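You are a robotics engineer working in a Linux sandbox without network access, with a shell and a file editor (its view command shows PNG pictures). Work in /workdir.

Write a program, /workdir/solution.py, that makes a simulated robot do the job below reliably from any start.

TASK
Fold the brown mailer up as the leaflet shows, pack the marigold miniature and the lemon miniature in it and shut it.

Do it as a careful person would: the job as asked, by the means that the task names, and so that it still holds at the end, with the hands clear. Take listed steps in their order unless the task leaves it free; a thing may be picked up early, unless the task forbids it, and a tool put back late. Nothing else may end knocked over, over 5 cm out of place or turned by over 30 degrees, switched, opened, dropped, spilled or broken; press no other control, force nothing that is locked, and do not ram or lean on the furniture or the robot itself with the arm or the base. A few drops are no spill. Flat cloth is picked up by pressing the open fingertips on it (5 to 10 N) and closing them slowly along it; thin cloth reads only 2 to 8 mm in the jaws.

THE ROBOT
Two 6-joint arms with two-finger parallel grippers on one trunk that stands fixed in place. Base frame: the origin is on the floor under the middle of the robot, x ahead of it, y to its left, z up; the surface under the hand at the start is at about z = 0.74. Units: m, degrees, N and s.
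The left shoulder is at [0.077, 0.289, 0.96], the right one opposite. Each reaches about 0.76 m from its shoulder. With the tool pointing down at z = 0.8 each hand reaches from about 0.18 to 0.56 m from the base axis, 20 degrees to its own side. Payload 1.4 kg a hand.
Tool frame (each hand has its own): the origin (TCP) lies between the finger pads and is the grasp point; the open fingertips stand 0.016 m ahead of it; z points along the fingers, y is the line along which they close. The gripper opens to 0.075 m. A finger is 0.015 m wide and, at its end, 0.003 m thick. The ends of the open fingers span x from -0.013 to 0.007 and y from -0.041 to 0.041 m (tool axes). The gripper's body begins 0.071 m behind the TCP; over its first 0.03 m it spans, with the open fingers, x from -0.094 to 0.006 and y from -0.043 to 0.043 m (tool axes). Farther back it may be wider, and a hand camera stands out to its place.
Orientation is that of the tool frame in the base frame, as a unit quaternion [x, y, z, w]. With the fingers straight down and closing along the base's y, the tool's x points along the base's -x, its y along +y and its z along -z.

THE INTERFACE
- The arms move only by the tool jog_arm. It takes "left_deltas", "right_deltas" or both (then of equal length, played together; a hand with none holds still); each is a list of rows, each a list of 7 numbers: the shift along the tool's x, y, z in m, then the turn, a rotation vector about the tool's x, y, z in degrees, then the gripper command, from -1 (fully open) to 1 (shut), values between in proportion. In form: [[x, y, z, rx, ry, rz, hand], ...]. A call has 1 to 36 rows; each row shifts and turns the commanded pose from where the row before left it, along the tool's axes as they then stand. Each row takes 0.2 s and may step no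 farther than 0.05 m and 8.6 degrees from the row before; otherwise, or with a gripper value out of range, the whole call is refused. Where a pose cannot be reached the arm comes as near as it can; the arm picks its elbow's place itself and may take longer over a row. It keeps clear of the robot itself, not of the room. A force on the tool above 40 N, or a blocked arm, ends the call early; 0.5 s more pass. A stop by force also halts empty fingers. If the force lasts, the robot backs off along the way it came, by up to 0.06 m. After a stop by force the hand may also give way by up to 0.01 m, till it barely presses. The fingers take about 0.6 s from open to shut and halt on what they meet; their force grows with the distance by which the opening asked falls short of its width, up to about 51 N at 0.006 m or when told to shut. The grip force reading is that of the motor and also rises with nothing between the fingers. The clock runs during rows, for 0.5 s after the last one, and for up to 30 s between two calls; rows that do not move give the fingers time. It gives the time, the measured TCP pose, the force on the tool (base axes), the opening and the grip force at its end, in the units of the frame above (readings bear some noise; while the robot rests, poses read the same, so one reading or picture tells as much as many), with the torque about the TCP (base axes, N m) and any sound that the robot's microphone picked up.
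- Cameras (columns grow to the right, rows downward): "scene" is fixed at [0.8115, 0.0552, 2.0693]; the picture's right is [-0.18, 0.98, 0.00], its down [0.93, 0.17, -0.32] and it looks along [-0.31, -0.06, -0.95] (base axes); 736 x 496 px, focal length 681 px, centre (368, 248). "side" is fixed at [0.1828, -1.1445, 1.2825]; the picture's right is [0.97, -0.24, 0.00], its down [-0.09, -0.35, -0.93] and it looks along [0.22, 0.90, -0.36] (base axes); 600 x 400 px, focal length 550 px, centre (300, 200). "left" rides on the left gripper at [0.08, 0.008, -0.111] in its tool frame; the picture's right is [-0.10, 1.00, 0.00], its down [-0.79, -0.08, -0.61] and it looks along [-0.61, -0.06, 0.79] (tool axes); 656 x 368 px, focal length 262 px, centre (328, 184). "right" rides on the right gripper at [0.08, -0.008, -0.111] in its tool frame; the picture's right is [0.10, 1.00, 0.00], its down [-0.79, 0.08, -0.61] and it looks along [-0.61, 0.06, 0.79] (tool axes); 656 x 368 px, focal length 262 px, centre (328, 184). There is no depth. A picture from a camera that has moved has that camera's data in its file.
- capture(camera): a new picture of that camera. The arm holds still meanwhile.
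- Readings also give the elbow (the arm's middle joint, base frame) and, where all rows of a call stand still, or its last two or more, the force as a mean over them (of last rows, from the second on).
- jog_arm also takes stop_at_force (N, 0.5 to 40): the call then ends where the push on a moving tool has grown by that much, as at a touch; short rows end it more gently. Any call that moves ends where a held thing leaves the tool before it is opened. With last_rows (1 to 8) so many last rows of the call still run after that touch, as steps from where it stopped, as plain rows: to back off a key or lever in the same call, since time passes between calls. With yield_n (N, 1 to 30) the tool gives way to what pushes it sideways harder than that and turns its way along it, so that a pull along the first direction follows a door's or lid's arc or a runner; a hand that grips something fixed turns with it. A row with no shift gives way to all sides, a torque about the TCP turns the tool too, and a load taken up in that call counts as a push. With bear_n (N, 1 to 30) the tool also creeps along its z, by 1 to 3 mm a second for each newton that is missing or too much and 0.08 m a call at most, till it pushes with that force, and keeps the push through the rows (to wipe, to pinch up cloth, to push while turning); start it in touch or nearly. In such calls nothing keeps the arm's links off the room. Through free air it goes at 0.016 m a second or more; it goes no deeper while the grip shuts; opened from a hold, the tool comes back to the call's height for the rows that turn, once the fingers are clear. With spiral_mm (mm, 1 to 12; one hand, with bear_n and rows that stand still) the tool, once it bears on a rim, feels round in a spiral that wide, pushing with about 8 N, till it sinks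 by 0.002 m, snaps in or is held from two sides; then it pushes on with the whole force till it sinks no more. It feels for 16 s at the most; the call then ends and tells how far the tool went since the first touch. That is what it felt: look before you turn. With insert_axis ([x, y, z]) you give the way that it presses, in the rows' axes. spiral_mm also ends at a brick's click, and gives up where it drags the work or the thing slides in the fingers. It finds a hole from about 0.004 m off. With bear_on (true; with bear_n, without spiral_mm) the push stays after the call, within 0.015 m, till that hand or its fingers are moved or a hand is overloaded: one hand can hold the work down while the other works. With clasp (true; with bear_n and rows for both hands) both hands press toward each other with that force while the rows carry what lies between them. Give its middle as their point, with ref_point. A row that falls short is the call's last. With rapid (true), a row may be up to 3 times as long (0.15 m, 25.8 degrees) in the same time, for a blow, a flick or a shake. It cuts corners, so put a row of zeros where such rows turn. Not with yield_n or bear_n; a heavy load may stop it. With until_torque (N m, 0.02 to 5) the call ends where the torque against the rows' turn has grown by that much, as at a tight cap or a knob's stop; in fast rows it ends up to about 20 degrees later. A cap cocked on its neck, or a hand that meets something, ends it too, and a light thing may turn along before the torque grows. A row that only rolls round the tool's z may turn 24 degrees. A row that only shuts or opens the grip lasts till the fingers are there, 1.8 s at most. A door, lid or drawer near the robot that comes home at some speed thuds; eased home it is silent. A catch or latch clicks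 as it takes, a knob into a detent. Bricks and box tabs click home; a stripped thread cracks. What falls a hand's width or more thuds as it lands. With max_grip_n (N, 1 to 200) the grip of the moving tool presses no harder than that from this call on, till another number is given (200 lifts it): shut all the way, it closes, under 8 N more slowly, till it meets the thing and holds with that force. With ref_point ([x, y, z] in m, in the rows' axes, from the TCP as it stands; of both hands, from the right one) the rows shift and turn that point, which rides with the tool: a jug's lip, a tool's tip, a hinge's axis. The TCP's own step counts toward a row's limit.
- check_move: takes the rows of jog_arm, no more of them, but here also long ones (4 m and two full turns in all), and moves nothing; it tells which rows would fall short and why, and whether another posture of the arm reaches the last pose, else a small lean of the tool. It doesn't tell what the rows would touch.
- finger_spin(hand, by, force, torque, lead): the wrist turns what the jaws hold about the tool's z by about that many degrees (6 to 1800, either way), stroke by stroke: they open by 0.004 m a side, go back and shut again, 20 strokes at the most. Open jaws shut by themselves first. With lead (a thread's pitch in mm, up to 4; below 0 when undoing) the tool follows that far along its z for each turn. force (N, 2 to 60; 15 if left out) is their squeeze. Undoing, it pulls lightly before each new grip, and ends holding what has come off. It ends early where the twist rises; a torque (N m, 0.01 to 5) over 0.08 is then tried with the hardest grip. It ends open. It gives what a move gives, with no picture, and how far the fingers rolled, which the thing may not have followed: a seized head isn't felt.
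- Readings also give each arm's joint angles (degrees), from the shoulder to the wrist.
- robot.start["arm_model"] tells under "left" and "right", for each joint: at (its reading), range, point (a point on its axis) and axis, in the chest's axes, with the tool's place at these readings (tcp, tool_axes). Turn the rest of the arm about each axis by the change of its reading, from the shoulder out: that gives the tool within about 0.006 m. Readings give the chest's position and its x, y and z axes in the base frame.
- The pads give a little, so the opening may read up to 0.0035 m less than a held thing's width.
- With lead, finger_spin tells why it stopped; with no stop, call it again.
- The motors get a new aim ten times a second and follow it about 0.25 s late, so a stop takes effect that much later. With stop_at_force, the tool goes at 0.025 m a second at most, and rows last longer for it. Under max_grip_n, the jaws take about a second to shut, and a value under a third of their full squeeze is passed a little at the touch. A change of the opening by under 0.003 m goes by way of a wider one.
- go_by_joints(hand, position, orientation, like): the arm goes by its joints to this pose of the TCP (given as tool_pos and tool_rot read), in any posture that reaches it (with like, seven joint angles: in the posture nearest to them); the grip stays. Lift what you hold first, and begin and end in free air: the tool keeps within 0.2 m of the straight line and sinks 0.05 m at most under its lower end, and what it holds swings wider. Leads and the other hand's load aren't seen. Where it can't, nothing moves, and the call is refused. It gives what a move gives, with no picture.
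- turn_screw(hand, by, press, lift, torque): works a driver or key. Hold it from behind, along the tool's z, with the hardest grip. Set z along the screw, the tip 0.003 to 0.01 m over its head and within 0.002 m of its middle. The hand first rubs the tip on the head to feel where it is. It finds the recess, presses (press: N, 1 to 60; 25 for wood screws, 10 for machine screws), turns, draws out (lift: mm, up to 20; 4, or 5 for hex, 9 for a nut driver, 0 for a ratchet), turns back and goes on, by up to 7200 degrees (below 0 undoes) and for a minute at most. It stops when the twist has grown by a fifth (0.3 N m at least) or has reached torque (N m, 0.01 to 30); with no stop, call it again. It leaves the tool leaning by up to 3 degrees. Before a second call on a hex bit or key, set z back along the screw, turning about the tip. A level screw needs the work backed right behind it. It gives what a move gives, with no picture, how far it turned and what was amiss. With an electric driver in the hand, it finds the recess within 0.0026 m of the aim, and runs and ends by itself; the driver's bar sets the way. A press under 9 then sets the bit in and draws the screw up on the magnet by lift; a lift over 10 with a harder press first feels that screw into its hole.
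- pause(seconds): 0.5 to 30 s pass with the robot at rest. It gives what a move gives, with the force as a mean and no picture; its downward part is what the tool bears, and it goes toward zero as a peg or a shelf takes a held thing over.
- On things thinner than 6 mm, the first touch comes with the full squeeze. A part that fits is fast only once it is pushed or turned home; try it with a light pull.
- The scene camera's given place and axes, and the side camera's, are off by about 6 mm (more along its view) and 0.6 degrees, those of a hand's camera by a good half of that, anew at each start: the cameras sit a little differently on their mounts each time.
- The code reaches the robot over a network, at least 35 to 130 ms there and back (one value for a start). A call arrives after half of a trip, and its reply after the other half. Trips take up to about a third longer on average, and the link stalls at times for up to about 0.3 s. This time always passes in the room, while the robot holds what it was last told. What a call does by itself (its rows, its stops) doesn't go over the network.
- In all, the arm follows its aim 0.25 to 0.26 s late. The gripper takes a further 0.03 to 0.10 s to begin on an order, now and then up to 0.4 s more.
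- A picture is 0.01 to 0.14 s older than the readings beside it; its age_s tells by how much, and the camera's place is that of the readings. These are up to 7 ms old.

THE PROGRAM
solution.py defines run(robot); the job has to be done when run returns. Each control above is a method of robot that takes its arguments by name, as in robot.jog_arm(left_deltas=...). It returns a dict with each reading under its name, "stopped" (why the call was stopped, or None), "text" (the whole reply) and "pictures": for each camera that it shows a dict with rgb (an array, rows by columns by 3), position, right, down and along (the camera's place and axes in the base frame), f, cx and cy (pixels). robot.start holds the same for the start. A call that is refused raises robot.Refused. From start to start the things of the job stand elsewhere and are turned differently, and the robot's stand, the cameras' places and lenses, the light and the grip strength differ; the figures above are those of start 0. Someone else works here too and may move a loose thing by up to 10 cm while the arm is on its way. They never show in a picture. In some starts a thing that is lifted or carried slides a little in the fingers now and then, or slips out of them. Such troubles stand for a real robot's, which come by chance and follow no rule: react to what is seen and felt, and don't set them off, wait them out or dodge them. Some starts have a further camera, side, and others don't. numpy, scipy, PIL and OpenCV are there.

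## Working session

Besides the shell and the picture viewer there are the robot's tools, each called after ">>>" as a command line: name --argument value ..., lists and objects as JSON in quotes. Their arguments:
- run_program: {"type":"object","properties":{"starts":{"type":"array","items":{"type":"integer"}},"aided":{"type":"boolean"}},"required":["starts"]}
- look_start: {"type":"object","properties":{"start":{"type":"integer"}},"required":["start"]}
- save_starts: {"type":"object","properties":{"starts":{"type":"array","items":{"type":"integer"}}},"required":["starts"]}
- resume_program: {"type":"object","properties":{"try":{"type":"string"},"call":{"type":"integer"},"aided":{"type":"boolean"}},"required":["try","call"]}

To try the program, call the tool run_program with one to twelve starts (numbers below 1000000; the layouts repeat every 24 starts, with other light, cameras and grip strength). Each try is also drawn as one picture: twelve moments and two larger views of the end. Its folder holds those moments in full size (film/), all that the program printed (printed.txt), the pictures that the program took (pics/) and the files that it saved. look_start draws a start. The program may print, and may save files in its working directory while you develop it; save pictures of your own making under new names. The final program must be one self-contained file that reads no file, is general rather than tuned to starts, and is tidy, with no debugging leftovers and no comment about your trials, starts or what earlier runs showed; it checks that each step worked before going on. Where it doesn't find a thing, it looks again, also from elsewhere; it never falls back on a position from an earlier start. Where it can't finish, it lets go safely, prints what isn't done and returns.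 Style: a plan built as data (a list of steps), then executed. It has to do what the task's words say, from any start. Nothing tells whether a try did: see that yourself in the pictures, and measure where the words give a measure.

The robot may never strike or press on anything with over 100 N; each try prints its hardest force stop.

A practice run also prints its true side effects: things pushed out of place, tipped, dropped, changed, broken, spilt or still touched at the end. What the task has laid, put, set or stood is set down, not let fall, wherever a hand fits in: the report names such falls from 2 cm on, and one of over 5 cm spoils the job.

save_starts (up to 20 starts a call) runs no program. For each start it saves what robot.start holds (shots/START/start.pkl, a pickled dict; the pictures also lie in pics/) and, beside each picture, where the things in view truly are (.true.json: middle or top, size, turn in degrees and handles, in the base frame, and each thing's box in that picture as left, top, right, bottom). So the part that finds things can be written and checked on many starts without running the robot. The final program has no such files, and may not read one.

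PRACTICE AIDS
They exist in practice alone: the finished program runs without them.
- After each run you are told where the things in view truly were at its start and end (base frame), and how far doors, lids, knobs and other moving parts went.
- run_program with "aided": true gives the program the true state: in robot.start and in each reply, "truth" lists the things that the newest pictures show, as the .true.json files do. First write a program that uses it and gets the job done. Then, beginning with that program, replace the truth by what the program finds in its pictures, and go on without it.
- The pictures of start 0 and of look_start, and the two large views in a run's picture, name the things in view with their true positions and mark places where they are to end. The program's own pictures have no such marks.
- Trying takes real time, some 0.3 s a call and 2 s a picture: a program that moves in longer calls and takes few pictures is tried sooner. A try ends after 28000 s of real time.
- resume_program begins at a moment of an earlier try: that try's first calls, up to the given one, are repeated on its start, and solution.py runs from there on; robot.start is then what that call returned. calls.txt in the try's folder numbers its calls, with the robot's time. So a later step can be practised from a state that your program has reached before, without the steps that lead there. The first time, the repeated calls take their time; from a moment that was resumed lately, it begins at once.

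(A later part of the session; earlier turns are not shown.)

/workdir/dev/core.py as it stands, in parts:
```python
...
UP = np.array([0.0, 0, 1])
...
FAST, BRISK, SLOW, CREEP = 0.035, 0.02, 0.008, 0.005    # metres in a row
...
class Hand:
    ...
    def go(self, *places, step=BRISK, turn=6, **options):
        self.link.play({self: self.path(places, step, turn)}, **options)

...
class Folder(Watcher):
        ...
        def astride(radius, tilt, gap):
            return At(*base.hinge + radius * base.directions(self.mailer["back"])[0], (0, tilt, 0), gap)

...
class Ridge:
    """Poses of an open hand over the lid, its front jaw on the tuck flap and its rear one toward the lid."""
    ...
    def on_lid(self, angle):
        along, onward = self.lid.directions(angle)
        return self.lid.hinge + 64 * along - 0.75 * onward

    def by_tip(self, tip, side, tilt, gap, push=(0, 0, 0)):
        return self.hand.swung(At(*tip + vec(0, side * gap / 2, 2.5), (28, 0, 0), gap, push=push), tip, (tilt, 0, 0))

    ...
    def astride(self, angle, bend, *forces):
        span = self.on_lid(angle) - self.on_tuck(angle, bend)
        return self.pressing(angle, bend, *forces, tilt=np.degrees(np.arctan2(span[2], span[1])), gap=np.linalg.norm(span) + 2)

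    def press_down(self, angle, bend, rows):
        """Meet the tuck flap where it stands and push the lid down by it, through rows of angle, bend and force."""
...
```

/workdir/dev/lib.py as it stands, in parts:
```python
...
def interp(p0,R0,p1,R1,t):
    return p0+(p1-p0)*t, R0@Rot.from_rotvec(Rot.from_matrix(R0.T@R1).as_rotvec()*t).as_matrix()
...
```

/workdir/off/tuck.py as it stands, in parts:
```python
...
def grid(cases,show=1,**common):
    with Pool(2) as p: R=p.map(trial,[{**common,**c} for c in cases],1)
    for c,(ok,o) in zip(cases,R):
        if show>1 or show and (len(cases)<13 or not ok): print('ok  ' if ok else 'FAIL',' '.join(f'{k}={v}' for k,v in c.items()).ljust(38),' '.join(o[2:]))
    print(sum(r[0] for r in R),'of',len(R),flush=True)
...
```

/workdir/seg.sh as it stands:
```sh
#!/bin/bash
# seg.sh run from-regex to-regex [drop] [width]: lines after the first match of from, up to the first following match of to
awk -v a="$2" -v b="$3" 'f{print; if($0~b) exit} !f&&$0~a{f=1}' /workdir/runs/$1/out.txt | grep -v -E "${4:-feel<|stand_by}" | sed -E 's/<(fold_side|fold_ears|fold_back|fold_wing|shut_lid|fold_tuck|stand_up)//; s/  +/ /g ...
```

```bash
cd /workdir; cat dev/sim.py; for s in 49 50 68 71; do echo "--- $s"; ./seg.sh 076_start$s "^== .*fold_lid" "^== |Trouble" "feel<|stand_by|block" 150| head -14; done; for r in runs/075_start*; do s=${r##*start}; echo "-- 075 $s $(grep -E '^== .*fold_lid' $r/out.txt | grep -oE ' (B|L|T)=[0-9]+' | tr -d '\n')"; ./seg.sh 075_start$s "^== .*fold_lid" "^== |Trouble" "feel<|stand_by|block" 150| grep -E "tuck_in" | sed -n 2,5p | cut -c1-120; done
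```

```text
"offline stand-in for the robot: own arm + box model, for designing motions"
import os, numpy as np, mujoco, cv2, copy
from lib import *
def mir(P): return [(-u,v) for u,v in P]
def flip(P): return [(u,-v) for u,v in P]
def rect(u,v0,v1): return [(-u,v0),(u,v0),(u,v1),(-u,v1)]
EAR=[(88.3,55.5),(135,55.5),(138,59),(138,89.5),(112,104.5),(88.3,106.3)]
WING=[(82.4,109.5),(95,113),(106,121),(116,133),(123,144),(129,156),(129,192),(82.4,208.5)]
TUCK=[(-78.5,212.1),(78.5,212.1),(78.5,242),(73,255),(60,261),(-60,261),(-73,255),(-78.5,242)]
PAN={'base':(None,None,None,[(-90,-53),(90,-53),(90,53),(-90,53)],0),
 'F':('base',(0,-53.5),(-1,0),rect(88.3,-106.7,-53.5),176),'B':('base',(0,53.5),(1,0),rect(88.3,53.5,107.6),176),
 'L':('B',(0,107.6),(1,0),rect(82.4,107.6,212.1),165),'T':('L',(0,212.1),(1,0),TUCK,157)}
for s,k in((1,'r'),(-1,'l')):
    m=(lambda P:P) if s>0 else mir
    PAN[k+'fe']=('F',(s*88.3,0),(0,-s),m(flip(EAR)),51); PAN[k+'be']=('B',(s*88.3,0),(0,-s),m(EAR),51); PAN[k+'w']=('L',(s*82.4,0),(0,-s),m(WING),100)
    PAN[k+'o']=('base',(s*90.8,0),(0,-s),m([(90.8,-54.3),(144.9,-54.3),(144.9,54.3),(90.8,54.3)]),107)
    PAN[k+'t']=(k+'o',(s*144.9,0),(0,-s),m([(144.9,-52),(149.5,-51.3),(149.5,51.3),(144.9,52)]),104)
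    PAN[k+'i']=(k+'t',(s*149.5,0),(0,-s),m([(149.5,-51),(202.3,-48.5),(202.3,48.5),(149.5,51)]),102)
TH=1.5; STICKY=('T','ri','li','F','L')
FING=[(x,y,z) for z,x0,t in((16,-7,3),(-10,-24,7),(-71,-90,20)) for x in(x0,6) for y in(0,t)]
f=lambda P:' '.join('%.5f'%(x/1000) for p in P for x in p)
def xml(c,yaw,mu,minis):
    assets=''
    def body(n):
        nonlocal assets
        par,pv,ax,poly,ln=PAN[n]; assets+=f'<mesh name="{n}" vertex="{f([(u,v,z) for u,v in poly for z in(-TH/2,TH/2)])}"/>'
        j='<freejoint/>' if par is None else f'<joint name="{n}" pos="{f([(*pv,0)])}" axis="{ax[0]} {ax[1]} 0" range="-90 178" limited="true" armature="4e-6" damping="{ln*(4e-5 if n=="B" else 1.5e-5)}" frictionloss="{ln*17e-5}" solimpfriction="0.995 0.999 0.001" solreffriction="0.003 1"/>'
        at=f'pos="{c[0]} {c[1]} {0.74+TH/2000}" euler="0 0 {yaw}"' if par is None else ''
        return f'<body name="{n}" {at}>{j}<geom name="{n}" type="mesh" mesh="{n}" density="330" friction="{(float(os.environ.get('MU',1.1)) if n in 'TL' else 1.6) if n in STICKY else mu}"/>'+''.join(body(k) for k in PAN if PAN[k][0]==n)+'</body>'
    box=body('base'); arms=''; act=''
    for s in(1,-1): assets+=f'<mesh name="fing{s}" vertex="{f([(x,s*y,z) for x,y,z in FING])}"/>'
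    for h in HANDS:
        s=SG[h]; ct='contype="2" conaffinity="1"'; G='gravcomp="1"'; I=lambda m:f'<inertial pos="0 0 0.05" mass="{m}" diaginertia="0.002 0.002 0.002"/>'
        J=lambda i,ax,fr:f'<joint name="{h}{i}" axis="{ax}" frictionloss="{fr}" armature="0.03"/>'
        fing=''.join(f'<body {G}><joint name="{h}f{k}" type="slide" axis="0 {k} 0" armature="0.3" damping="30"/><geom name="{h[0]}.fing{k}" type="mesh" mesh="fing{k}" mass="0.03" friction="{os.environ.get("FMU",0.7)}" {ct}/></body>' for k in(1,-1))
        arms+=f'''<body pos="0.06 {s*0.3} 0.96" {G}>{J(0,f"0 0 {-s}",0.35)}{I(0.2)}<body pos="0.02 0 0" {G}>{J(1,"0 1 0",1.2)}{I(0.8)}<geom name="{h[0]}.upper" type="capsule" fromto="0 0 0 0 0 0.264" size="0.035" {ct}/>
<body pos="0 0 0.264" {G}>{J(2,"0 1 0",0.5)}{I(0.6)}<geom name="{h[0]}.fore" type="capsule" fromto="-0.06 0 0 -0.06 0 0.245" size="0.033" {ct}/>
<body pos="-0.06 0 0.245" {G}>{J(3,"0 1 0",0.14)}{I(0.3)}<geom name="{h[0]}.j4" type="capsule" fromto="0 0 0 0 0 0.07" size="0.033" {ct}/><geom name="{h[0]}.j5" type="capsule" fromto="0 0 0.0733 -0.055 0 0.0733" size="0.03" {ct}/>
<body pos="0 0 0.0733" {G}>{J(4,f"{-s} 0 0",0.16)}{I(0.2)}<body {G}>{J(5,f"0 0 {-s}",0.17)}{I(0.3)}<body name="{h}" pos="0.044 0 0.167" {G}><body name="{h}true" {G}>{I(0.01)}
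<geom name="{h[0]}.slab" type="box" pos="-0.044 0 -0.086" size="0.05 0.043 0.015" {ct}/><geom name="{h[0]}.motor" type="cylinder" pos="-0.044 0 -0.14" size="0.032 0.04" {ct}/>
<geom name="{h[0]}.cam" type="box" pos="0.086 {s*0.008} -0.119" size="0.012 0.012 0.012" {ct}/><geom name="{h[0]}.stalk" type="capsule" fromto="-0.02 0 -0.125 0.08 {s*0.008} -0.122" size="0.004" {ct}/>{fing}</body></body></body></body></body></body></body></body>'''
        act+=''.join(f'<position joint="{h}{i}" kp="{kp}" kv="{kv}"/>' for i,(kp,kv) in enumerate(((250,8),(400,14),(250,12),(13,1.2),(15,1),(15,1))))
        act+=''.join(f'<position name="{h}f{k}" joint="{h}f{k}" kp="17000" forcerange="-51 51"/>' for k in(1,-1))
    ms=''.join(f'<body name="m{i}" pos="{p[0]} {p[1]} 0.748" euler="0 0 {p[2]}"><freejoint/><geom name="m{i}" type="box" size="0.026 0.037 0.008" mass="0.03" friction="0.6"/></body>' for i,p in enumerate(minis))
    eq=''.join(f'<joint name="lock{k}" joint1="{k}" polycoef="1.5708 0 0 0 0" active="false"/>' for k in('ro','rt','ri','lo','lt','li'))
    return f'''<mujoco><option timestep="0.001" integrator="implicitfast" cone="elliptic" impratio="20" noslip_iterations="2"/><default><geom solref="0.003 1" solimp="0.97 0.995 0.0005"/></default><asset>{assets}</asset>
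<worldbody><geom name="table" type="plane" size="2 2 1" pos="0 0 0.74" friction="0.7" conaffinity="3"/>{box}{ms}{arms}</worldbody><actuator>{act}</actuator><equality>{eq}</equality></mujoco>'''
NAME={v:k for k,v in PARTS.items()}
class Fake:
    class Refused(Exception): pass
    def __init__(s,c=(0.41,0.0),yaw=-90,seed=None,ang=None,err=1.0,minis=()):
        rng=np.random.default_rng(seed); s.rng=rng; e=0 if seed is None else err
        s.m=m=mujoco.MjModel.from_xml_string(xml(c,yaw,0.5+e*rng.uniform(-.1,.15),minis)); s.d=d=mujoco.MjData(m)
        s.K=[k for k in PAN if k!='base']; s.qa=A([m.joint(k).qposadr[0] for k in s.K]); s.ji=A([m.joint(k).id for k in s.K]); s.ln=A([PAN[k][4] for k in s.K])/1000
        s.mx=np.zeros(len(s.K)); s.th0=np.zeros(len(s.K)); s.ratio=0.53*(1+e*rng.uniform(-.05,.05)); s.cmd={}; s.g={}; s.touch={}; s.gap=(9,''); s.snaps=[]; s.marg=(999,)
        for k,a in (ang or {}).items():
            i=s.K.index(k); s.mx[i]=a/s.ratio/1.2+10 if a>0 else 0; s.th0[i]=a-min(9,a/6); d.qpos[s.qa[i]]=np.radians(a)
        s.aq={h:A([m.joint(h+str(i)).qposadr[0] for i in range(6)]) for h in HANDS}; s.av={h:A([m.joint(h+str(i)).dofadr[0] for i in range(6)]) for h in HANDS}
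        for n,h in enumerate(HANDS):
            s.cmd[h]=(A([0.3,SG[h]*0.35,0.97]),D); s.g[h]=1; q=s.q(h,*s.cmd[h]); d.qpos[s.aq[h]]=q; d.ctrl[8*n:8*n+6]=q
            m.body(h+'true').pos[:]=e*rng.normal(size=3)*[0.002,0.002,0.001]; m.body(h+'true').quat[:]=np.roll(Rot.from_rotvec(e*rng.normal(size=3)*0.04).as_quat(),1)
        s.aim=d.ctrl.copy(); s.run(0.3); s.start=s.reply()
    def q(s,h,p,R):
        q,mg=ik(h,p,R); s.marg=min(s.marg,(round(float(mg)),h[0],*[int(x) for x in q])); q=np.clip(q,LIM[:,0],LIM[:,1]); q[4]-=90; return np.radians(q)
    def crease(s):
        a=np.degrees(s.d.qpos[s.qa]); s.mx=np.maximum(s.mx,abs(a)); mx=np.maximum(s.mx,10); w=mx-s.ratio*(mx-10); k=0.62*s.ln*(1+0.003*mx)/w; band=0.17*s.ln/k
        for sg in(1,-1):
            x=sg*a; p=sg*s.th0; full=lambda r:np.minimum(np.maximum(r*(x-10)-band,0),x-w) if r==s.ratio else np.where(x>10,r*(x-10)-band,-999)
            p=np.maximum(p,np.minimum(x-w-band*(x>10)*0,np.maximum(s.ratio*(x-10)-band,0))); p+=np.maximum(0,full(s.ratio*1.2)-p)*0.005/2.2; s.th0=sg*p
        s.m.jnt_stiffness[s.ji]=np.degrees(k); s.m.qpos_spring[s.qa]=np.radians(s.th0)
        A_=dict(zip(s.K,a))
        for n,k in enumerate('rl'):
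            if abs(A_[k+'o']-90)<7 and abs(A_[k+'o']+A_[k+'t']+A_[k+'i']-270)<4 and A_[k+'t']>55: s.d.eq_active[3*n:3*n+3]=1
    def run(s,T):
        m,d=s.m,s.d
        for i in range(int(round(T/0.005))):
            k=np.tile([0.035]*6+[0.03]*2,2); d.ctrl[:]+=(s.aim-d.ctrl)*k; s.crease(); mujoco.mj_step(m,d,5)
            if i%10==0:
                for j,c in enumerate(d.contact):
                    a,b=m.geom(c.geom1).name,m.geom(c.geom2).name
                    if '.' in a or '.' in b:
                        F=np.zeros(6); mujoco.mj_contactForce(m,d,j,F); key=':'.join(sorted((a,b),key=lambda x:'.' not in x)).replace('fing1','f').replace('fing-1','f'); s.touch[key]=max(s.touch.get(key,0),F[0])
    def hands_gap(s):
        G={h:[i for i in range(s.m.ngeom) if s.m.geom(i).name.startswith(h+'.')] for h in 'lr'}
        return min((round(1000*(mujoco.mj_geomDistance(s.m,s.d,a,b,0.12,None) or 0.12)),s.m.geom(a).name+'/'+s.m.geom(b).name) for a in G['l'] for b in G['r'])
    def jog_arm(s,left_deltas=None,right_deltas=None,max_grip_n=None,**kw):
        rows={h:r for h,r in(('left',left_deltas),('right',right_deltas)) if r}
        assert all(np.linalg.norm(x[:3])<=.05 and np.linalg.norm(x[3:6])<=8.6 and abs(x[6])<=1 for r in rows.values() for x in r)
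        for h in rows:
            if max_grip_n:
                for k in(1,-1): s.m.actuator(f'{h}f{k}').forcerange[0]=-min(51,max_grip_n)
        for i in range(len(next(iter(rows.values())))):
            for half in(0,1):
                for h,r in rows.items():
                    p,R=s.cmd[h]; x=A(r[i]); n=8*HANDS.index(h); t=0.5+half/2
                    c=(p+R@x[:3]*t,R@Rot.from_rotvec(np.radians(x[3:6])*t).as_matrix()); s.aim[n:n+6]=s.q(h,*c); s.aim[n+6:n+8]=0.0375*(1-x[6])/2-(0.003 if x[6]>=1 else 0)*(s.opening(h)>0.0005)
                    if half: s.cmd[h]=c
                s.run(0.1)
            g=s.hands_gap(); s.gap=min(s.gap,g) if s.gap[1] else g
        s.run(0.5); return s.reply()
    def opening(s,h): return float(sum(s.d.joint(f'{h}f{k}').qpos[0] for k in(1,-1)))
    def pause(s,seconds): s.run(seconds); return s.reply()
    def capture(s,camera): r=s.reply(); r['pictures']={camera:None}; return r
    def reply(s):
        m,d=s.m,s.d; r={'time':d.time,'stopped':None,'text':'','pictures':{}}
        for n,h in enumerate(HANDS):
            b=d.body(h); r[h+'_tool_pos']=b.xpos.copy(); r[h+'_tool_rot']=np.roll(b.xquat,-1); r[h+"_opening"]=max(0,s.opening(h))+0.001*any(k.startswith(h[0]+".f:") and "table" not in k and v>15 for k,v in s.touch.items())*(s.opening(h)<0.001); r[h+'_grasp_force']=abs(d.actuator_force[8*n+6])
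            Jp,Jr=np.zeros((3,m.nv)),np.zeros((3,m.nv)); mujoco.mj_jacBody(m,d,Jp,Jr,b.id); J=np.vstack([Jp,Jr])[:,s.av[h]]
            r[h+'_ft_force']=-np.linalg.lstsq(J.T,d.actuator_force[8*n:8*n+6],rcond=1e-3)[0][:3].round(1)
        b=d.body('base'); R=b.xmat.reshape(3,3)
        r['truth']=[{'name':'brown mailer','centre':[round(float(x),4) for x in b.xpos],'yaw':round(float(np.degrees(np.arctan2(R[1,0],R[0,0]))),1),'tilt':round(float(np.degrees(np.arccos(min(1,R[2,2]))))),'R':R.copy()}]
        r['truth']+=[{'name':'brown mailer '+NAME[k],'now':round(float(np.degrees(d.qpos[q])),1)} for k,q in zip(s.K,s.qa)]
        return r
    def report(s):
        o=' '.join(f'{k}={v:.0f}' for k,v in s.touch.items())+f' | gap{s.gap[0]}{" "+s.gap[1] if s.gap[0]<25 else ""} lim{s.marg[:2] if s.marg[0]>15 else s.marg}'; s.touch={}; s.gap=(9,''); s.marg=(999,); return o
    def shapes(s):
        from scipy.spatial import ConvexHull
        m,d=s.m,s.d; out=[]
        for i in range(m.ngeom):
            g=m.geom(i); t=g.type[0]; z=g.size
            if t==0 or g.name[2:] in('upper',): continue
            if t==7: k=g.dataid[0]; V=m.mesh_vert[m.mesh_vertadr[k]:m.mesh_vertadr[k]+m.mesh_vertnum[k]]
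            elif t==6: V=A([[a,b,c] for a in(-1,1) for b in(-1,1) for c in(-1,1)])*z
            else: V=A([[z[0]*np.cos(a),z[0]*np.sin(a),c*z[1]] for a in np.arange(10)*0.628 for c in(-1,1)])
            V=V@d.geom_xmat[i].reshape(3,3).T+d.geom_xpos[i]; H=ConvexHull(V)
            out.append((V,H.simplices,H.equations[:,:3],(150,90,80) if g.name[:2]=='l.' else (80,130,80) if g.name[:2]=='r.' else (200,200,255) if g.name[0]=='m' else (110,170,220)))
        return out
    def shot(s,tag=''): s.snaps.append((tag,s.shapes(),s.d.body('base').xpos.copy()))
    def sheet(s,path='/workdir/v/a.jpg',views=((-25,35),),cols=4,size=360,span=0.46,only=None):
        T=[]
        for tag,sh,c in (s.snaps if only is None else [s.snaps[i] for i in only]):
            for az,el in views:
                a,e=np.radians([az,el]); al=A([np.cos(a)*np.cos(e),-np.sin(a)*np.cos(e),-np.sin(e)]); rt=unit(np.cross(al,[0,0,1])); dn=np.cross(al,rt)
                im=np.full((size,size,3),235,'u1'); Z=np.full((size,size),9.0)
                for V,S,N,col in sh:
                    Q=(V-c-[0.02,0,0.06])@np.c_[rt,dn,al]; px=Q[:,:2]*size/span+size/2
                    for tri,n in zip(S,N):
                        if n@al>-1e-3: continue
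                        x0,y0=np.clip(px[tri].min(0).astype(int),0,size); x1,y1=np.clip(px[tri].max(0).astype(int)+2,0,size)
                        if x1<=x0 or y1<=y0: continue
                        mk=np.zeros((y1-y0,x1-x0),'u1'); cv2.fillConvexPoly(mk,((px[tri]-[x0,y0])*16).astype('i4'),1,shift=4)
                        try: w=np.linalg.solve(np.c_[px[tri],np.ones(3)],Q[tri,2])
                        except Exception: continue
                        zz=np.clip(w[0]*np.arange(x0,x1)[None]+w[1]*np.arange(y0,y1)[:,None]+w[2],Q[tri,2].min(),Q[tri,2].max()); k=(mk>0)&(zz<Z[y0:y1,x0:x1])
                        Z[y0:y1,x0:x1][k]=zz[k]; im[y0:y1,x0:x1][k]=np.clip(A(col)*(0.75+0.35*(n@unit([-0.5,-0.3,0.8]))),0,255)
                im[np.abs(cv2.Laplacian(np.minimum(Z,1),cv2.CV_64F))>0.004]=40; cv2.putText(im,tag,(4,14),0,0.45,(0,0,200),1); T.append(im)
        T+=[T[0]*0]*(-len(T)%cols); cv2.imwrite(path,np.vstack([np.hstack(T[i:i+cols]) for i in range(0,len(T),cols)]))
--- 49
 look 0.92 err -1.7 0.6 0.2 lfe=89-5 lt=87+3 li=93-3 rfe=89-6
[568 912s] press_down<tuck_in: ro=85 rt=83 box(-2 1 0 t0) r(-14 2 183.8) F(4 -7 -2) o63.8
[569 914s] press_down<tuck_in: box(-2 1 -1 t0) r(-14 -0 144.8) F(1 -1 3) o63.8
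[570 916s] press_down<tuck_in: L=53 T=71 ro=89 rt=88 box(-1 6 1 t0) r(-12 -4 115.3) F(1 -0 3) o63.8
[571 918s] tuck_in: L=67 T=74 box(-1 6 0 t0) r(-14 -9 97.8) F(-4 7 1) o54.2
[572 919s] tuck_in: L=76 T=80 box(-1 7 1 t2) r(-13 -16 88.5) F(-4 4 2) o42.7
[573 922s] tuck_in: F=92 L=85 T=72 box(-1 7 1 t0) r(-12 -31 62.5) F(2 -4 9) o42.6
[574 924s] tuck_in: T=56 box(1 -0 3 t0) r(-14 -35 66.4) F(4 -4 2) o67.6
[575 926s] tuck_in: L=59 box(1 -3 4 t0) r(-14 -38 105.8) F(-1 0 -4) o67.5
[576 929s] tuck_in: L=51 box(1 -3 4 t0) r(170 -11 199.8) F(-1 2 -1) o63.6
 look 0.74 err -2.2 0.8 -0.6 F=91-6 T=56+34 lfe=90-5 lt=87+3 li=93-3 rfe=90-6
Trouble in trying to shut the lid: the lid crease stands at 52 degrees
--- 50
 look 0.88 err 0.2 0.5 0.1 lfe=89-4 lt=85+5 li=95-5 rfe=89-4 rt=86+4
[574 953s] press_down<tuck_in: ro=86 rt=82 r(-12 3 181.3) F(4 -6 -1) o63.7
[575 954s] press_down<tuck_in: r(-14 -2 142.8) F(1 0 3) o63.7
[576 956s] press_down<tuck_in: L=52 T=76 ro=89 rt=86 box(1 4 0 t0) r(-13 -7 114.1) F(4 -6 1) o63.7
[577 958s] tuck_in: L=61 T=87 box(0 4 -1 t0) r(-14 -12 96.7) F(-3 6 -0) o53.8
[578 960s] tuck_in: L=66 T=106 box(0 3 -1 t0) r(-14 -12 89.1) F(-4 4 1) o42.6
[579 963s] tuck_in: L=85 T=90 box(0 3 -1 t0) r(-13 -27 63.1) F(1 -2 4) o42.6
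[580 965s] tuck_in: box(0 0 -2 t0) r(-16 -32 67.3) F(3 -4 3) o68.0
[581 967s] tuck_in: box(1 -4 -2 t0) r(-16 -39 106.4) F(-0 1 -4) o68.0
[582 970s] tuck_in: box(1 -4 -2 t0) r(169 -11 200.9) F(-2 5 -1) o64.0
 look 0.92 err 0.4 0.1 0.5 lfe=89-4 lt=85+5 li=95-5 rfe=89-4 rt=86+4
[590 984s] press_lid: L=86 r(1 -33 105.4) F(1 -1 1)
[591 987s] press_lid: L=98 T=80 r(-1 -29 53.9) F(4 -3 2)
[592 989s] press_lid: box(2 -4 -1 t0) r(1 -36 51.8) F(-4 8 6)
--- 68
 look 0.90 err -2.6 0.6 -0.4 lfe=89-4 lo=90-4 rfe=89-7 rbe=89-3
[564 917s] press_down<tuck_in: ro=85 rt=84 box(-3 1 -0 t0) r(-16 3 187.0) F(4 -7 -3) o64.4
[565 919s] press_down<tuck_in: box(-3 1 -0 t0) r(-13 3 148.2) F(0 -1 3) o64.4
[566 921s] press_down<tuck_in: L=52 T=70 ro=89 rt=88 box(-4 9 2 t0) r(-14 -5 114.3) F(4 -7 1) o64.4
[567 923s] tuck_in: L=61 T=77 box(-4 11 1 t0) r(-14 -9 97.7) F(-3 6 -1) o54.6
[568 925s] tuck_in: L=67 T=94 box(-4 11 1 t1) r(-14 -10 90.6) F(3 -3 -2) o42.8
[569 928s] tuck_in: F=90 L=85 T=71 box(-5 11 1 t0) r(-10 -28 62.7) F(-0 0 4) o42.8
[570 930s] tuck_in: T=58 box(-3 3 1 t0) r(-14 -35 66.5) F(3 -5 2) o68.0
[571 932s] tuck_in: L=57 box(-3 -3 1 t0) r(-15 -38 106.9) F(-1 1 -3) o68.0
[572 935s] tuck_in: L=50 box(-3 -3 1 t0) r(170 -12 200.5) F(1 -7 -2) o64.0
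 look 0.79 err -2.0 -0.3 -0.0 F=91-4 T=57+33 lfe=90-4 lo=90-4 rfe=90-7 rbe=89-3
Trouble in trying to shut the lid: the lid crease stands at 50 degrees
--- 71
 look 0.91 err 0.7 0.7 0.3 lfe=89-3 rfe=89-5 ro=85+4 rt=83+7
[591 950s] press_down<tuck_in: r(-16 2 187.8) F(4 -6 -2) o63.9
[592 952s] press_down<tuck_in: r(-14 3 146.1) F(-0 -0 3) o64.2
[593 954s] press_down<tuck_in: L=54 T=72 ro=90 rt=88 box(1 6 1 t0) r(-11 -5 114.2) F(0 -0 4) o64.2
[594 956s] tuck_in: L=62 T=84 box(-0 6 1 t0) r(-11 -12 96.9) F(-2 5 1) o54.3
[595 958s] tuck_in: L=69 T=104 box(-1 5 0 t2) r(-12 -12 88.6) F(-1 2 1) o42.6
[596 961s] tuck_in: L=86 T=91 box(-1 5 0 t0) r(-11 -27 61.0) F(1 -0 4) o42.3
[597 963s] tuck_in: r(-14 -33 65.9) F(2 -4 2) o68.3
[598 965s] tuck_in: T=87 box(1 -4 0 t0) r(-14 -39 105.1) F(-1 2 -2) o68.3
[599 968s] tuck_in: box(1 -4 0 t0) r(171 -11 199.5) F(1 -6 -3) o64.2
 look 0.94 err 1.5 0.8 0.9 lfe=89-3 rfe=89-5
[607 981s] press_lid: box(2 1 1 t0) r(2 -32 104.2) F(-1 -1 2)
[608 984s] press_lid: L=98 T=81 box(2 1 1 t0) r(-1 -32 54.0) F(1 0 3)
[609 986s] press_lid: box(2 1 1 t0) r(1 -39 52.1) F(-2 5 5)
-- 075 26 
-- 075 27  B=85 L=31 T=58
[562 959s] press_down<tuck_in: r(-12 5 150.9) F(1 -1 3) o64.5
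[563 961s] press_down<tuck_in: L=49 T=78 rt=87 box(0 2 0 t0) r(-12 -7 114.9) F(1 -3 2) o64.5
[564 963s] tuck_in: L=60 T=88 box(0 2 0 t0) r(-11 -11 96.0) F(-4 6 1) o54.6
[565 965s] tuck_in: L=66 T=107 box(0 2 0 t0) r(-11 -12 88.0) F(-4 5 0) o42.0
-- 075 28  B=87 L=25 T=46
[536 890s] press_down<tuck_in: T=52 r(-13 11 160.3) F(-6 7 1) o63.8
[537 892s] press_down<tuck_in: L=55 T=68 ro=89 rt=88 box(1 2 -0 t0) r(-12 -8 114.0) F(2 -2 3) o63.8
[538 894s] tuck_in: L=64 T=81 r(-11 -14 96.2) F(-5 5 1) o54.1
[539 896s] tuck_in: L=71 T=102 box(-0 1 -1 t1) r(-13 -16 86.3) F(-5 3 0) o42.8
-- 075 29  B=86 L=30 T=57
[584 995s] press_down<tuck_in: r(-14 3 151.7) F(1 0 3) o64.1
[585 997s] press_down<tuck_in: L=49 T=75 r(-13 -8 116.9) F(0 -1 4) o64.1
[586 999s] tuck_in: L=58 T=88 r(-12 -11 98.2) F(-4 6 0) o54.3
[587 1001s] tuck_in: L=65 T=107 r(-12 -13 89.5) F(-4 4 -0) o42.6
-- 075 31  B=83 T=54
-- 075 33  B=87 L=29 T=56
[586 971s] press_down<tuck_in: T=61 r(-13 1 148.1) F(-3 5 3) o64.5
[587 973s] press_down<tuck_in: L=50 T=73 r(-13 -12 114.3) F(-1 -1 2) o64.5
[588 975s] tuck_in: L=59 T=87 r(-12 -15 97.4) F(-5 6 1) o53.9
[589 977s] tuck_in: L=66 T=105 box(-1 1 -1 t1) r(-12 -17 88.5) F(-4 5 -0) o42.4
-- 075 39  B=91 L=9 T=46
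[556 931s] press_down<tuck_in: T=53 ro=84 rt=84 r(-13 37 181.6) F(0 -0 3) o63.9
[557 934s] press_down<tuck_in: L=44 T=78 ro=90 rt=89 r(-13 -11 115.1) F(3 -4 2) o63.9
[558 937s] tuck_in: L=49 T=96 r(-15 -14 97.1) F(-5 5 0) o54.6
[559 939s] tuck_in: L=55 T=111 box(-1 2 -2 t0) r(-16 -15 89.8) F(-2 2 -1) o42.9
-- 075 40  B=85 L=31 T=56
[560 900s] press_down<tuck_in: r(-12 7 151.1) F(0 -1 3) o64.2
[561 902s] press_down<tuck_in: L=50 T=75 box(2 3 -1 t0) r(-12 -3 115.7) F(2 -5 2) o64.2
[562 904s] tuck_in: L=60 T=85 box(2 3 -1 t0) r(-10 -10 96.1) F(-4 6 -0) o54.3
[563 906s] tuck_in: L=66 T=105 box(2 3 -1 t0) r(-10 -10 88.3) F(-3 4 0) o42.9
-- 075 45  B=90 L=5 T=45
-- 075 46  B=85 L=29 T=55
[576 926s] press_down<tuck_in: r(-11 8 152.4) F(-0 -1 3) o64.1
[577 927s] press_down<tuck_in: L=51 T=73 box(-1 3 1 t0) r(-11 -7 114.6) F(1 -3 3) o64.1
[578 929s] tuck_in: L=61 T=80 box(-1 4 1 t0) r(-9 -11 97.2) F(-5 6 0) o54.3
[579 932s] tuck_in: L=68 T=98 box(-1 4 1 t1) r(-9 -12 88.4) F(-4 5 0) o43.0
-- 075 47  B=91 L=3 T=45
-- 075 48  B=86 L=27 T=56
[597 964s] press_down<tuck_in: r(-13 8 153.9) F(-0 0 2) o64.0
[598 966s] press_down<tuck_in: L=50 T=75 r(-12 -8 113.4) F(4 -8 1) o64.0
[599 968s] tuck_in: L=60 T=84 box(1 3 0 t0) r(-11 -12 96.2) F(-4 7 1) o54.3
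[600 969s] tuck_in: L=67 T=103 box(1 3 0 t0) r(-10 -14 87.1) F(-4 3 0) o41.8
```

```bash
cd /workdir; ./seg.sh 075_start39 "^== .*fold_tuck" "^== .*let_go" "feel<|stand_by|block" 150 | tail -42; ls runs | sed 's/_.*//' | uniq -c | tail -22 | tr '\n' ' '
```

```text
 look 0.87 err -0.1 -1.1 -0.5 L=-3+6
[532 885s] press_down<crease_lid: L=1 r(-16 71 215.3) F(4 -7 -3) o63.9
[533 886s] press_down<crease_lid: T=63 r(-13 69 186.4) F(-7 9 2) o63.9
[534 892s] press_down<crease_lid: B=90 L=26 T=69 box(-0 -7 -1 t0) r(-15 -6 101.3) F(4 -0 6) o63.0
[535 898s] crease_lid<fold_lid wait: T=63 box(2 -10 -4 t0)
 STOP: stopped in row 3 (right hand): the held thing left the tool; the commanded pose is now the measured one
[536 899s] crease_lid<fold_lid: L=20 box(3 -13 -5 t0) r(-13 -7 102.6) F(-4 7 0) o63.6
[537 902s] crease_lid<fold_lid: L=6 T=46 box(3 -13 -5 t3) l(58 -70 0.8) F(1 -1 15) r(-14 36 184.7) F(5 -8 -2) o63.6
[538 904s] crease_lid<fold_lid: L=10 ro=84 rt=84 box(3 -12 -5 t0) r(170 -12 199.8) F(-1 7 1) o63.6
 look 0.85 err -0.1 -1.0 -0.7 B=91-6 L=9+11 T=46-6
== [545] 15 fold_lid (0.406 -0.007 -98) F=86 B=91 L=9 T=46 lfe=90 lbe=90 lw=89 lo=90 lt=88 li=92 rfe=89 rbe=90 rw=88 ro=90 rt=89 ri=91 m(-31 -3 10 y1 
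 look 0.90 err -0.1 -1.1 -0.6 L=10+4
[555 930s] press_down<tuck_in: r(-15 36 209.2) F(5 -5 -3) o63.9
[556 931s] press_down<tuck_in: T=53 ro=84 rt=84 r(-13 37 181.6) F(0 -0 3) o63.9
[557 934s] press_down<tuck_in: L=44 T=78 ro=90 rt=89 r(-13 -11 115.1) F(3 -4 2) o63.9
[558 937s] tuck_in: L=49 T=96 r(-15 -14 97.1) F(-5 5 0) o54.6
[559 939s] tuck_in: L=55 T=111 box(-1 2 -2 t0) r(-16 -15 89.8) F(-2 2 -1) o42.9
[560 942s] tuck_in: L=74 T=104 box(-0 2 -2 t0) r(-14 -27 65.4) F(1 -2 6) o42.0
[561 944s] tuck_in: L=79 T=97 box(1 -9 -3 t0) r(-15 -39 65.7) F(5 -4 2) o68.1
[562 946s] tuck_in: box(1 -12 -3 t0) r(-15 -45 106.2) F(0 0 -4) o68.1
[563 949s] tuck_in: ro=85 rt=84 box(1 -12 -3 t0) r(170 -11 198.5) F(-2 4 1) o64.2
 look 0.89 err -0.2 0.0 0.0 T=97-7
[571 962s] press_lid: r(0 -30 105.0) F(-0 -1 2)
[572 965s] press_lid: L=91 T=89 r(-1 -33 54.1) F(-0 1 4)
[573 967s] press_lid: box(-0 -1 -0 t5) r(0 -39 53.7) F(-4 5 8)
[574 973s] press_lid wait: box(0 -2 -0 t6)
[575 976s] press_lid: box(0 -3 0 t0) r(-0 -36 77.9) F(-0 0 -4)
[576 979s] press_lid: box(0 -3 0 t0) r(170 -10 168.2) F(-2 3 0)
[578 987s] shut_lid<attempt wait: box(0 -3 0 t0)
 look 0.88 err -0.2 -0.7 -0.2 
== [582] 16 shut_lid (0.392 -0.007 -100) F=86 B=91 L=91 T=89 lfe=89 lbe=90 lw=89 lo=90 lt=88 li=92 rfe=89 rbe=90 rw=89 ro=90 rt=88 ri=91 m(-31 0 10 y0
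[583 990s] grip<withdraw: l(212 -35 118.7) F(1 -1 2)
[584 992s] withdraw<let_go: l(247 -55 217.8) F(-1 1 -3)
[585 993s] withdraw<let_go: l(256 -57 217.4) F(-1 -5 -2)
[586 995s] grip<withdraw: r(199 35 112.0) F(-1 6 -0)
[587 997s] withdraw<let_go: r(240 27 212.3) F(-2 1 -3)
[588 998s] withdraw<let_go: r(244 26 211.3) F(1 -6 -2)
[589 1000s] rest<let_go: l(386 -163 216.0) F(3 5 2) r(402 -35 213.9) F(-0 5 2)
== [589] let_go (0.392 -0.007 -100) F=86 B=91 L=91 T=89 lfe=89 lbe=90 lw=89 lo=90 lt=88 li=92 rfe=89 rbe=90 rw=89 ro=90 rt=88 ri=91 m(-31 0 10 y0 t0) 
      4 055       3 056       1 057       1 058       1 059       1 060       1 061       1 062       1 063       1 064       1 065       1 066       1 067       1 068       1 069       1 070       1 071       1 072      10 073      12 074      12 075      12 076 
```

```bash
cd /workdir; for r in runs/07[0-4]_start* runs/06[5-9]_start*; do n=$(grep -c "tuck_in" $r/out.txt 2>/dev/null); [ "$n" -gt 0 ] && { echo "-- ${r#runs/} $(grep -E '^== ' $r/out.txt | tail -1 | grep -oE ' (B|L|T)=[0-9]+' | tr -d '\n') troubles: $(grep -c 'Trouble.*shut' $r/out.txt)"; grep -E "tuck_in" $r/out.txt | grep -v "block" | head -10 | grep -oE " (L|T)=[0-9]+|^\[" | tr -d '\n' | sed 's/\[/ |/g'; echo; }; done 2>/dev/null | tail -70
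```

```text
-- 071_start4  B=84 L=34 T=70 troubles: 0
 | | T=59 | L=51 T=75 | L=59 T=86 | T=124 | T=128 | L=71 T=88 | L=44 T=70 | L=34 L=34 T=70
-- 072_start4  B=85 L=93 T=80 troubles: 0
 | | T=61 | L=53 T=73 | L=60 T=87 | L=66 T=108 | L=85 T=94 | T=89 | | L=86 T=88
-- 073_start16  B=90 L=92 T=88 troubles: 0
 | | L=4 T=59 | L=48 T=75 | L=55 T=86 | L=61 T=105 | L=76 T=100 | L=82 T=97 | |
-- 074_start25  B=87 L=97 T=82 troubles: 0
 | | T=58 | L=50 T=74 | L=57 T=86 | L=62 T=106 | L=82 T=91 | | |
-- 074_start30  B=85 L=98 T=81 troubles: 0
 | | T=62 | L=51 T=77 | L=59 T=85 | L=65 T=99 | L=82 T=91 | L=86 | |
-- 074_start32  B=86 L=95 T=81 troubles: 0
 | | T=60 | L=52 T=75 | L=58 T=89 | L=66 T=101 | L=82 T=91 | L=85 | |
-- 074_start34  B=87 L=98 T=80 troubles: 0
 | | T=63 | L=56 T=73 | L=63 T=81 | L=69 T=97 | L=85 T=91 | | T=88 |
-- 074_start35  B=84 L=50 T=55 troubles: 4
 | | L=4 T=61 | L=54 T=70 | L=64 T=75 | L=68 T=92 | L=85 T=68 | L=88 T=55 | L=60 | L=50 |
-- 074_start36  B=83 L=98 T=80 troubles: 0
 | | T=62 | L=47 T=80 | L=57 T=90 | L=64 T=101 | L=82 T=90 | | L=85 |
-- 074_start37  B=84 L=42 T=67 troubles: 4
 | | T=60 | L=37 T=87 | L=21 T=108 | T=113 | L=16 | L=32 T=109 | | T=88 | L=17 T=66
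-- 074_start41  B=86 L=92 T=80 troubles: 0
 | | T=60 | L=47 T=83 | L=55 T=91 | L=64 T=101 | L=83 T=90 | | L=86 |
-- 074_start42  B=85 L=98 T=81 troubles: 0
 | | T=58 | L=50 T=77 | L=55 T=91 | L=64 T=100 | L=82 T=90 | | L=86 |
-- 074_start43  B=84 L=72 T=89 troubles: 4
 | | T=64 | L=25 T=82 | L=13 T=66 | L=21 T=72 | L=50 | L=35 T=77 | L=24 T=61 | L=17 |
```

```bash
cd /workdir; cat > off/tk1.py <<'E'
from tuck import *
class V(Job):
    C=31; ROWS=((112,76,3),(123,76,3),(134,76,3)); A=((139,80,3.5),(141,90,4.5)); B=((143,100,4.5),(145,110,4),(146,115,3)); C2=None
    def tuck_in(self, hand):
        ridge = Ridge(hand, self.mailer["back"], self.C)
        ridge.press_down(self.lid_angle, self.mailer["tuck"], self.ROWS)
        hand.go(*(ridge.astride(*row) for row in self.A), step=0.003)
        hand.go(*(ridge.astride(*row) for row in self.B), step=0.003)
        ridge.from_crease=self.C2 or self.C
        hand.go(*(ridge.astride(angle, 115, 1.5, 2) for angle in (152, 158, 163)), step=0.004)
        hand.go(*(ridge.by_tip(ridge.on_lid(angle), -1, tilt, gap, (0, 0, -3)) for angle, tilt, gap in
                  ((165, 22, 44), (167, 16, 48), (169, 10, 54), (170, 5, 61), (171, 1, 68))), step=0.003)
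        hand.go(ridge.by_tip(ridge.on_lid(171) + 40 * UP, -1, 1, 68), step=SLOW)
class C31(V): pass
class C37(V): C=37; C2=33
class C42(V): C=42; C2=35
if __name__=='__main__':
  for J in (C31,C37,C42):
    print(J.__name__); grid([dict(mu=mu,L=L) for mu in (0.3,0.7,1.1) for L in (35,24)],job=J)
E
cd off; time python tk1.py
```

```text
C31
FAIL mu=0.3 L=35                            117/ 57 +0 144/ 57 +1 157/ 57 +1 156/ 57 +1 176/ 45 +1 170/ 44 +1 147/ 45 +1
FAIL mu=0.3 L=24                            106/ 57 +0 143/ 57 +0 156/ 57 +1 156/ 56 +1 176/ 45 +1 170/ 44 +1 147/ 45 +1
FAIL mu=0.7 L=35                            117/ 57 +0 141/ 59 +1 151/ 65 +1 161/ 76 +1 170/ 56 +1 170/ 51 +1 145/ 51 +1
FAIL mu=0.7 L=24                            106/ 57 +0 140/ 60 +1 151/ 68 +0 160/ 79 +1 169/ 58 +1 170/ 53 +1 144/ 53 +1
ok   mu=1.1 L=35                            116/ 59 +0 135/ 73 -0 141/ 89 +0 146/109 +0 163/109 +0 168/ 88 +0
ok   mu=1.1 L=24                            105/ 59 +0 134/ 76 +0 140/ 93 +0 145/109 +0 162/109 +0 167/ 88 +0
2 of 6
C37
FAIL mu=0.3 L=35                            117/ 57 +0 145/ 57 +1 159/ 57 +1 160/ 57 +1 176/ 44 +1 170/ 44 +1 147/ 45 +1
FAIL mu=0.3 L=24                            106/ 57 +0 144/ 57 +0 159/ 57 +1 176/ 44 +1 170/ 44 +1 147/ 45 +1
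ok   mu=0.7 L=35                            117/ 57 +0 141/ 61 +1 150/ 74 +1 159/ 93 +1 172/ 87 +1 171/ 85 +1 171/ 86 +1
ok   mu=0.7 L=24                            106/ 57 +0 139/ 67 +1 148/ 81 +1 156/ 98 +1 171/ 88 +1 171/ 86 +1
ok   mu=1.1 L=35                            116/ 59 +0 135/ 74 +0 141/ 90 +0 147/110 +1 163/110 +0 167/ 87 +1 167/ 87 +0
ok   mu=1.1 L=24                            105/ 60 +0 133/ 78 +1 139/ 96 +1 145/113 +0 161/112 +0 167/ 88 +0
4 of 6
C42
FAIL mu=0.3 L=35                            117/ 57 +0 145/ 57 +1 161/ 57 +1 163/ 57 +1 176/ 43 +1 170/ 44 +1 147/ 45 +1
FAIL mu=0.3 L=24                            106/ 57 +0 145/ 57 +0 161/ 57 +1 163/ 57 +1 176/ 43 +1 170/ 44 +1 147/ 45 +1
ok   mu=0.7 L=35                            117/ 57 +0 141/ 63 +1 149/ 80 +0 156/102 +1 169/ 96 +1 169/ 86 +1 169/ 87 +1
ok   mu=0.7 L=24                            106/ 58 +0 138/ 72 +1 146/ 89 +1 154/107 +1 167/102 +1 168/ 88 +0
ok   mu=1.1 L=35                            116/ 59 +0 135/ 74 +0 141/ 91 +0 146/112 +0 162/113 +0 167/ 88 +0
ok   mu=1.1 L=24                            105/ 62 -1 131/ 83 -1 137/ 99 +0 142/118 +0 158/119 +0 165/ 90 +0 165/ 90 -0
4 of 6
real	1m11.996s
user	2m20.613s
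sys	0m0.160s
```

```bash
cd /workdir/off; cat > tk2.py <<'E'
from tk1 import *
class C40(V): C=40; C2=35
if __name__=='__main__':
  for J in (C37,C42):
    print(J.__name__); grid([dict(mu=mu,L=27,dv=dv,dz=dz,lv=lv) for mu in (0.75,1.2) for dv,dz,lv in ((-7,-3,0),(7,3,0),(0,0,7),(-6,-2,7),(-12,0,0))],job=J)
E
time python tk2.py
```

```text
C37
ok   mu=0.75 L=27 dv=-7 dz=-3 lv=0          109/ 63 +0 138/ 70 +1 145/ 88 +1 151/102 +0 166/103 +0 168/ 89 +0
ok   mu=0.75 L=27 dv=7 dz=3 lv=0            107/ 57 +0 139/ 64 +1 149/ 80 +1 160/ 96 +2 174/ 89 +2 172/ 85 +2
ok   mu=0.75 L=27 dv=0 dz=0 lv=7            109/ 57 +0 139/ 66 +2 148/ 78 +8 155/ 93 +8 168/ 90 +7 167/ 88 +7
ok   mu=0.75 L=27 dv=-6 dz=-2 lv=7          110/ 60 +0 139/ 69 +1 146/ 80 +8 151/ 94 +7 166/ 94 +7 166/ 90 +7
FAIL mu=0.75 L=27 dv=-12 dz=0 lv=0          107/ 57 +0 125/ 62-10 140/ 79-20 139/ 96-24 150/ 97-25 149/ 76-25 112/ 59-56
ok   mu=1.2 L=27 dv=-7 dz=-3 lv=0           108/ 66 -1 132/ 78 -0 144/ 86 +0 148/105 +0 165/103 +1 167/ 88 +0 167/ 89 -0
ok   mu=1.2 L=27 dv=7 dz=3 lv=0             107/ 57 +0 133/ 78 -0 139/ 96 +0 146/117 +1 163/112 +1 167/ 87 +1 167/ 88 +1
ok   mu=1.2 L=27 dv=0 dz=0 lv=7             108/ 60 +0 133/ 77 +1 141/ 89 +7 145/108 +7 162/106 +7 165/ 90 +7
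ok   mu=1.2 L=27 dv=-6 dz=-2 lv=7           107/ 65 -1 131/ 80 +0 144/ 82 +8 147/104 +8 164/ 99 +8 165/ 89 +7 165/ 90 +5
FAIL mu=1.2 L=27 dv=-12 dz=0 lv=0           107/ 57 +0 126/ 54 -4 141/ 73-19 140/ 91-24 150/ 94-24 150/ 55-24 113/ 55-54
8 of 10
C42
FAIL mu=0.75 L=27 dv=-7 dz=-3 lv=0          107/ 57 +0 132/ 64-14 110/ 60-29 116/ 72-31 138/ 71-32 131/ 77-58 105/ 58-64
ok   mu=0.75 L=27 dv=7 dz=3 lv=0            107/ 57 +0 138/ 68 +1 147/ 85 +1 159/106 +2 171/ 97 +2 170/ 86 +1
ok   mu=0.75 L=27 dv=0 dz=0 lv=7            109/ 57 +0 139/ 70 +1 147/ 84 +8 153/ 99 +7 166/ 96 +7 166/ 89 +7
FAIL mu=0.75 L=27 dv=-6 dz=-2 lv=7          107/ 57 +0 130/ 64-14 110/ 59-28 116/ 70-29 138/ 69-31 129/ 77-57 105/ 59-63
FAIL mu=0.75 L=27 dv=-12 dz=0 lv=0          107/ 57 +0 133/ 58-10 149/ 74-20 144/ 99-24 149/104-25 150/ 89-25 112/ 60-56
FAIL mu=1.2 L=27 dv=-7 dz=-3 lv=0           107/ 57 +0 128/ 54 -7 147/ 70-19 145/ 93-22 149/100-23 149/ 64-22 111/ 59-52
ok   mu=1.2 L=27 dv=7 dz=3 lv=0             107/ 57 +0 132/ 79 +0 139/ 98 +0 146/120 +1 161/116 +1 166/ 87 +1 166/ 88 +1
ok   mu=1.2 L=27 dv=0 dz=0 lv=7             108/ 60 +0 133/ 78 +1 140/ 90 +8 144/111 +7 162/108 +7 165/ 90 +7 165/ 90 +6
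FAIL mu=1.2 L=27 dv=-6 dz=-2 lv=7           107/ 57 +0 134/ 55 -5 149/ 63-12 145/ 89-15 149/ 96-16 149/ 67-15 112/ 59-48
FAIL mu=1.2 L=27 dv=-12 dz=0 lv=0           107/ 57 +0 129/ 53 -4 149/ 68-18 144/ 94-22 150/100-23 149/ 72-22 113/ 59-53
4 of 10
real	1m42.809s
user	3m21.368s
sys	0m0.147s
```

```bash
cd /workdir/off; cat > tk3.py <<'E'
from tuck import *
class Ridge2(Ridge):
    def __init__(s,hand,back,cs): Ridge.__init__(s,hand,back,0); s.cs=cs
    def on_tuck(s,angle,bend):
        s.from_crease=np.interp(angle,*s.cs); return Ridge.on_tuck(s,angle,bend)
class V(Job):
    CS=((118,134,141,146,160),(30,38,42,39,35)); ROWS=((112,76,3),(123,76,3),(134,76,3)); A=((139,80,3.5),(141,90,4.5)); B=((143,100,4.5),(145,110,4),(146,115,3))
    def tuck_in(self, hand):
        ridge = Ridge2(hand, self.mailer["back"], self.CS)
        ridge.press_down(self.lid_angle, self.mailer["tuck"], self.ROWS)
        hand.go(*(ridge.astride(*row) for row in self.A), step=0.003)
        hand.go(*(ridge.astride(*row) for row in self.B), step=0.003)
        hand.go(*(ridge.astride(angle, 115, 1.5, 2) for angle in (152, 158, 163)), step=0.004)
        hand.go(*(ridge.by_tip(ridge.on_lid(angle), -1, tilt, gap, (0, 0, -3)) for angle, tilt, gap in
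                  ((165, 22, 44), (167, 16, 48), (169, 10, 54), (170, 5, 61), (171, 1, 68))), step=0.003)
        hand.go(ridge.by_tip(ridge.on_lid(171) + 40 * UP, -1, 1, 68), step=SLOW)
class G42(V): pass
CASES=[dict(mu=mu,L=27,dv=dv,dz=dz,lv=lv) for mu in (0.7,1.2) for dv,dz,lv in ((-7,-3,0),(7,3,0),(0,0,7),(-6,-2,7),(-12,0,0),(12,0,0))]
if __name__=='__main__':
  for J in (G42,):
    print(J.__name__); grid(CASES,job=J)
E
time python tk3.py
```

```text
G42
FAIL mu=0.7 L=27 dv=-7 dz=-3 lv=0           111/ 59 +0 143/ 61 +0 153/ 73 +1 159/ 81 +1 159/ 93 +1 172/ 58 +4 143/ 58 +4
FAIL mu=0.7 L=27 dv=7 dz=3 lv=0             107/ 57 +0 142/ 58 +1 157/ 58 +0 166/ 67 +1 175/ 32 +2 167/ 44 +1 145/ 45 +1
FAIL mu=0.7 L=27 dv=0 dz=0 lv=7             109/ 57 +0 143/ 58 +1 156/ 62 +8 163/ 75 +8 166/ 80+13 171/ 58+15 143/ 58+14
FAIL mu=0.7 L=27 dv=-6 dz=-2 lv=7           111/ 58 +0 143/ 60 +0 154/ 65 +8 160/ 81 +8 164/ 86 +7 172/ 58 +8 144/ 58 +7
ok   mu=0.7 L=27 dv=-12 dz=0 lv=0           110/ 59 +0 140/ 62 +0 148/ 77 +1 152/ 93 +0 165/ 93 +0 165/ 90 +0 165/ 90 -0
FAIL mu=0.7 L=27 dv=12 dz=0 lv=0            107/ 57 +0 146/ 57 +1 161/ 57 +1 171/ 52 +1 184/-34 +2 176/  6 +2 156/  6 +2
ok   mu=1.2 L=27 dv=-7 dz=-3 lv=0           108/ 67 -1 135/ 78 -1 143/ 91 +0 145/112 -0 163/110 -0 167/ 90 -0 167/ 90 -1
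ok   mu=1.2 L=27 dv=7 dz=3 lv=0             107/ 57 +0 136/ 72 +0 147/ 86 +1 153/111 +1 171/101 +1 170/ 86 +1
ok   mu=1.2 L=27 dv=0 dz=0 lv=7             108/ 61 -0 136/ 74 +1 146/ 85 +7 151/101 +7 166/ 96 +7 167/ 89 +7
ok   mu=1.2 L=27 dv=-6 dz=-2 lv=7           108/ 66 -0 135/ 77 -0 145/ 83 +8 147/107 +7 164/104 +7 166/ 90 +7 166/ 90 +6
ok   mu=1.2 L=27 dv=-12 dz=0 lv=0           108/ 65 -1 132/ 77 -2 141/ 87 +0 141/113 +0 160/110 +0 163/ 90 -0 163/ 91 -2
ok   mu=1.2 L=27 dv=12 dz=0 lv=0            107/ 57 +0 140/ 72 +0 153/ 83 +1 163/103 +2 175/104 +2 176/ 83 +2
7 of 12
real	1m56.029s
user	2m40.218s
sys	0m0.336s
```

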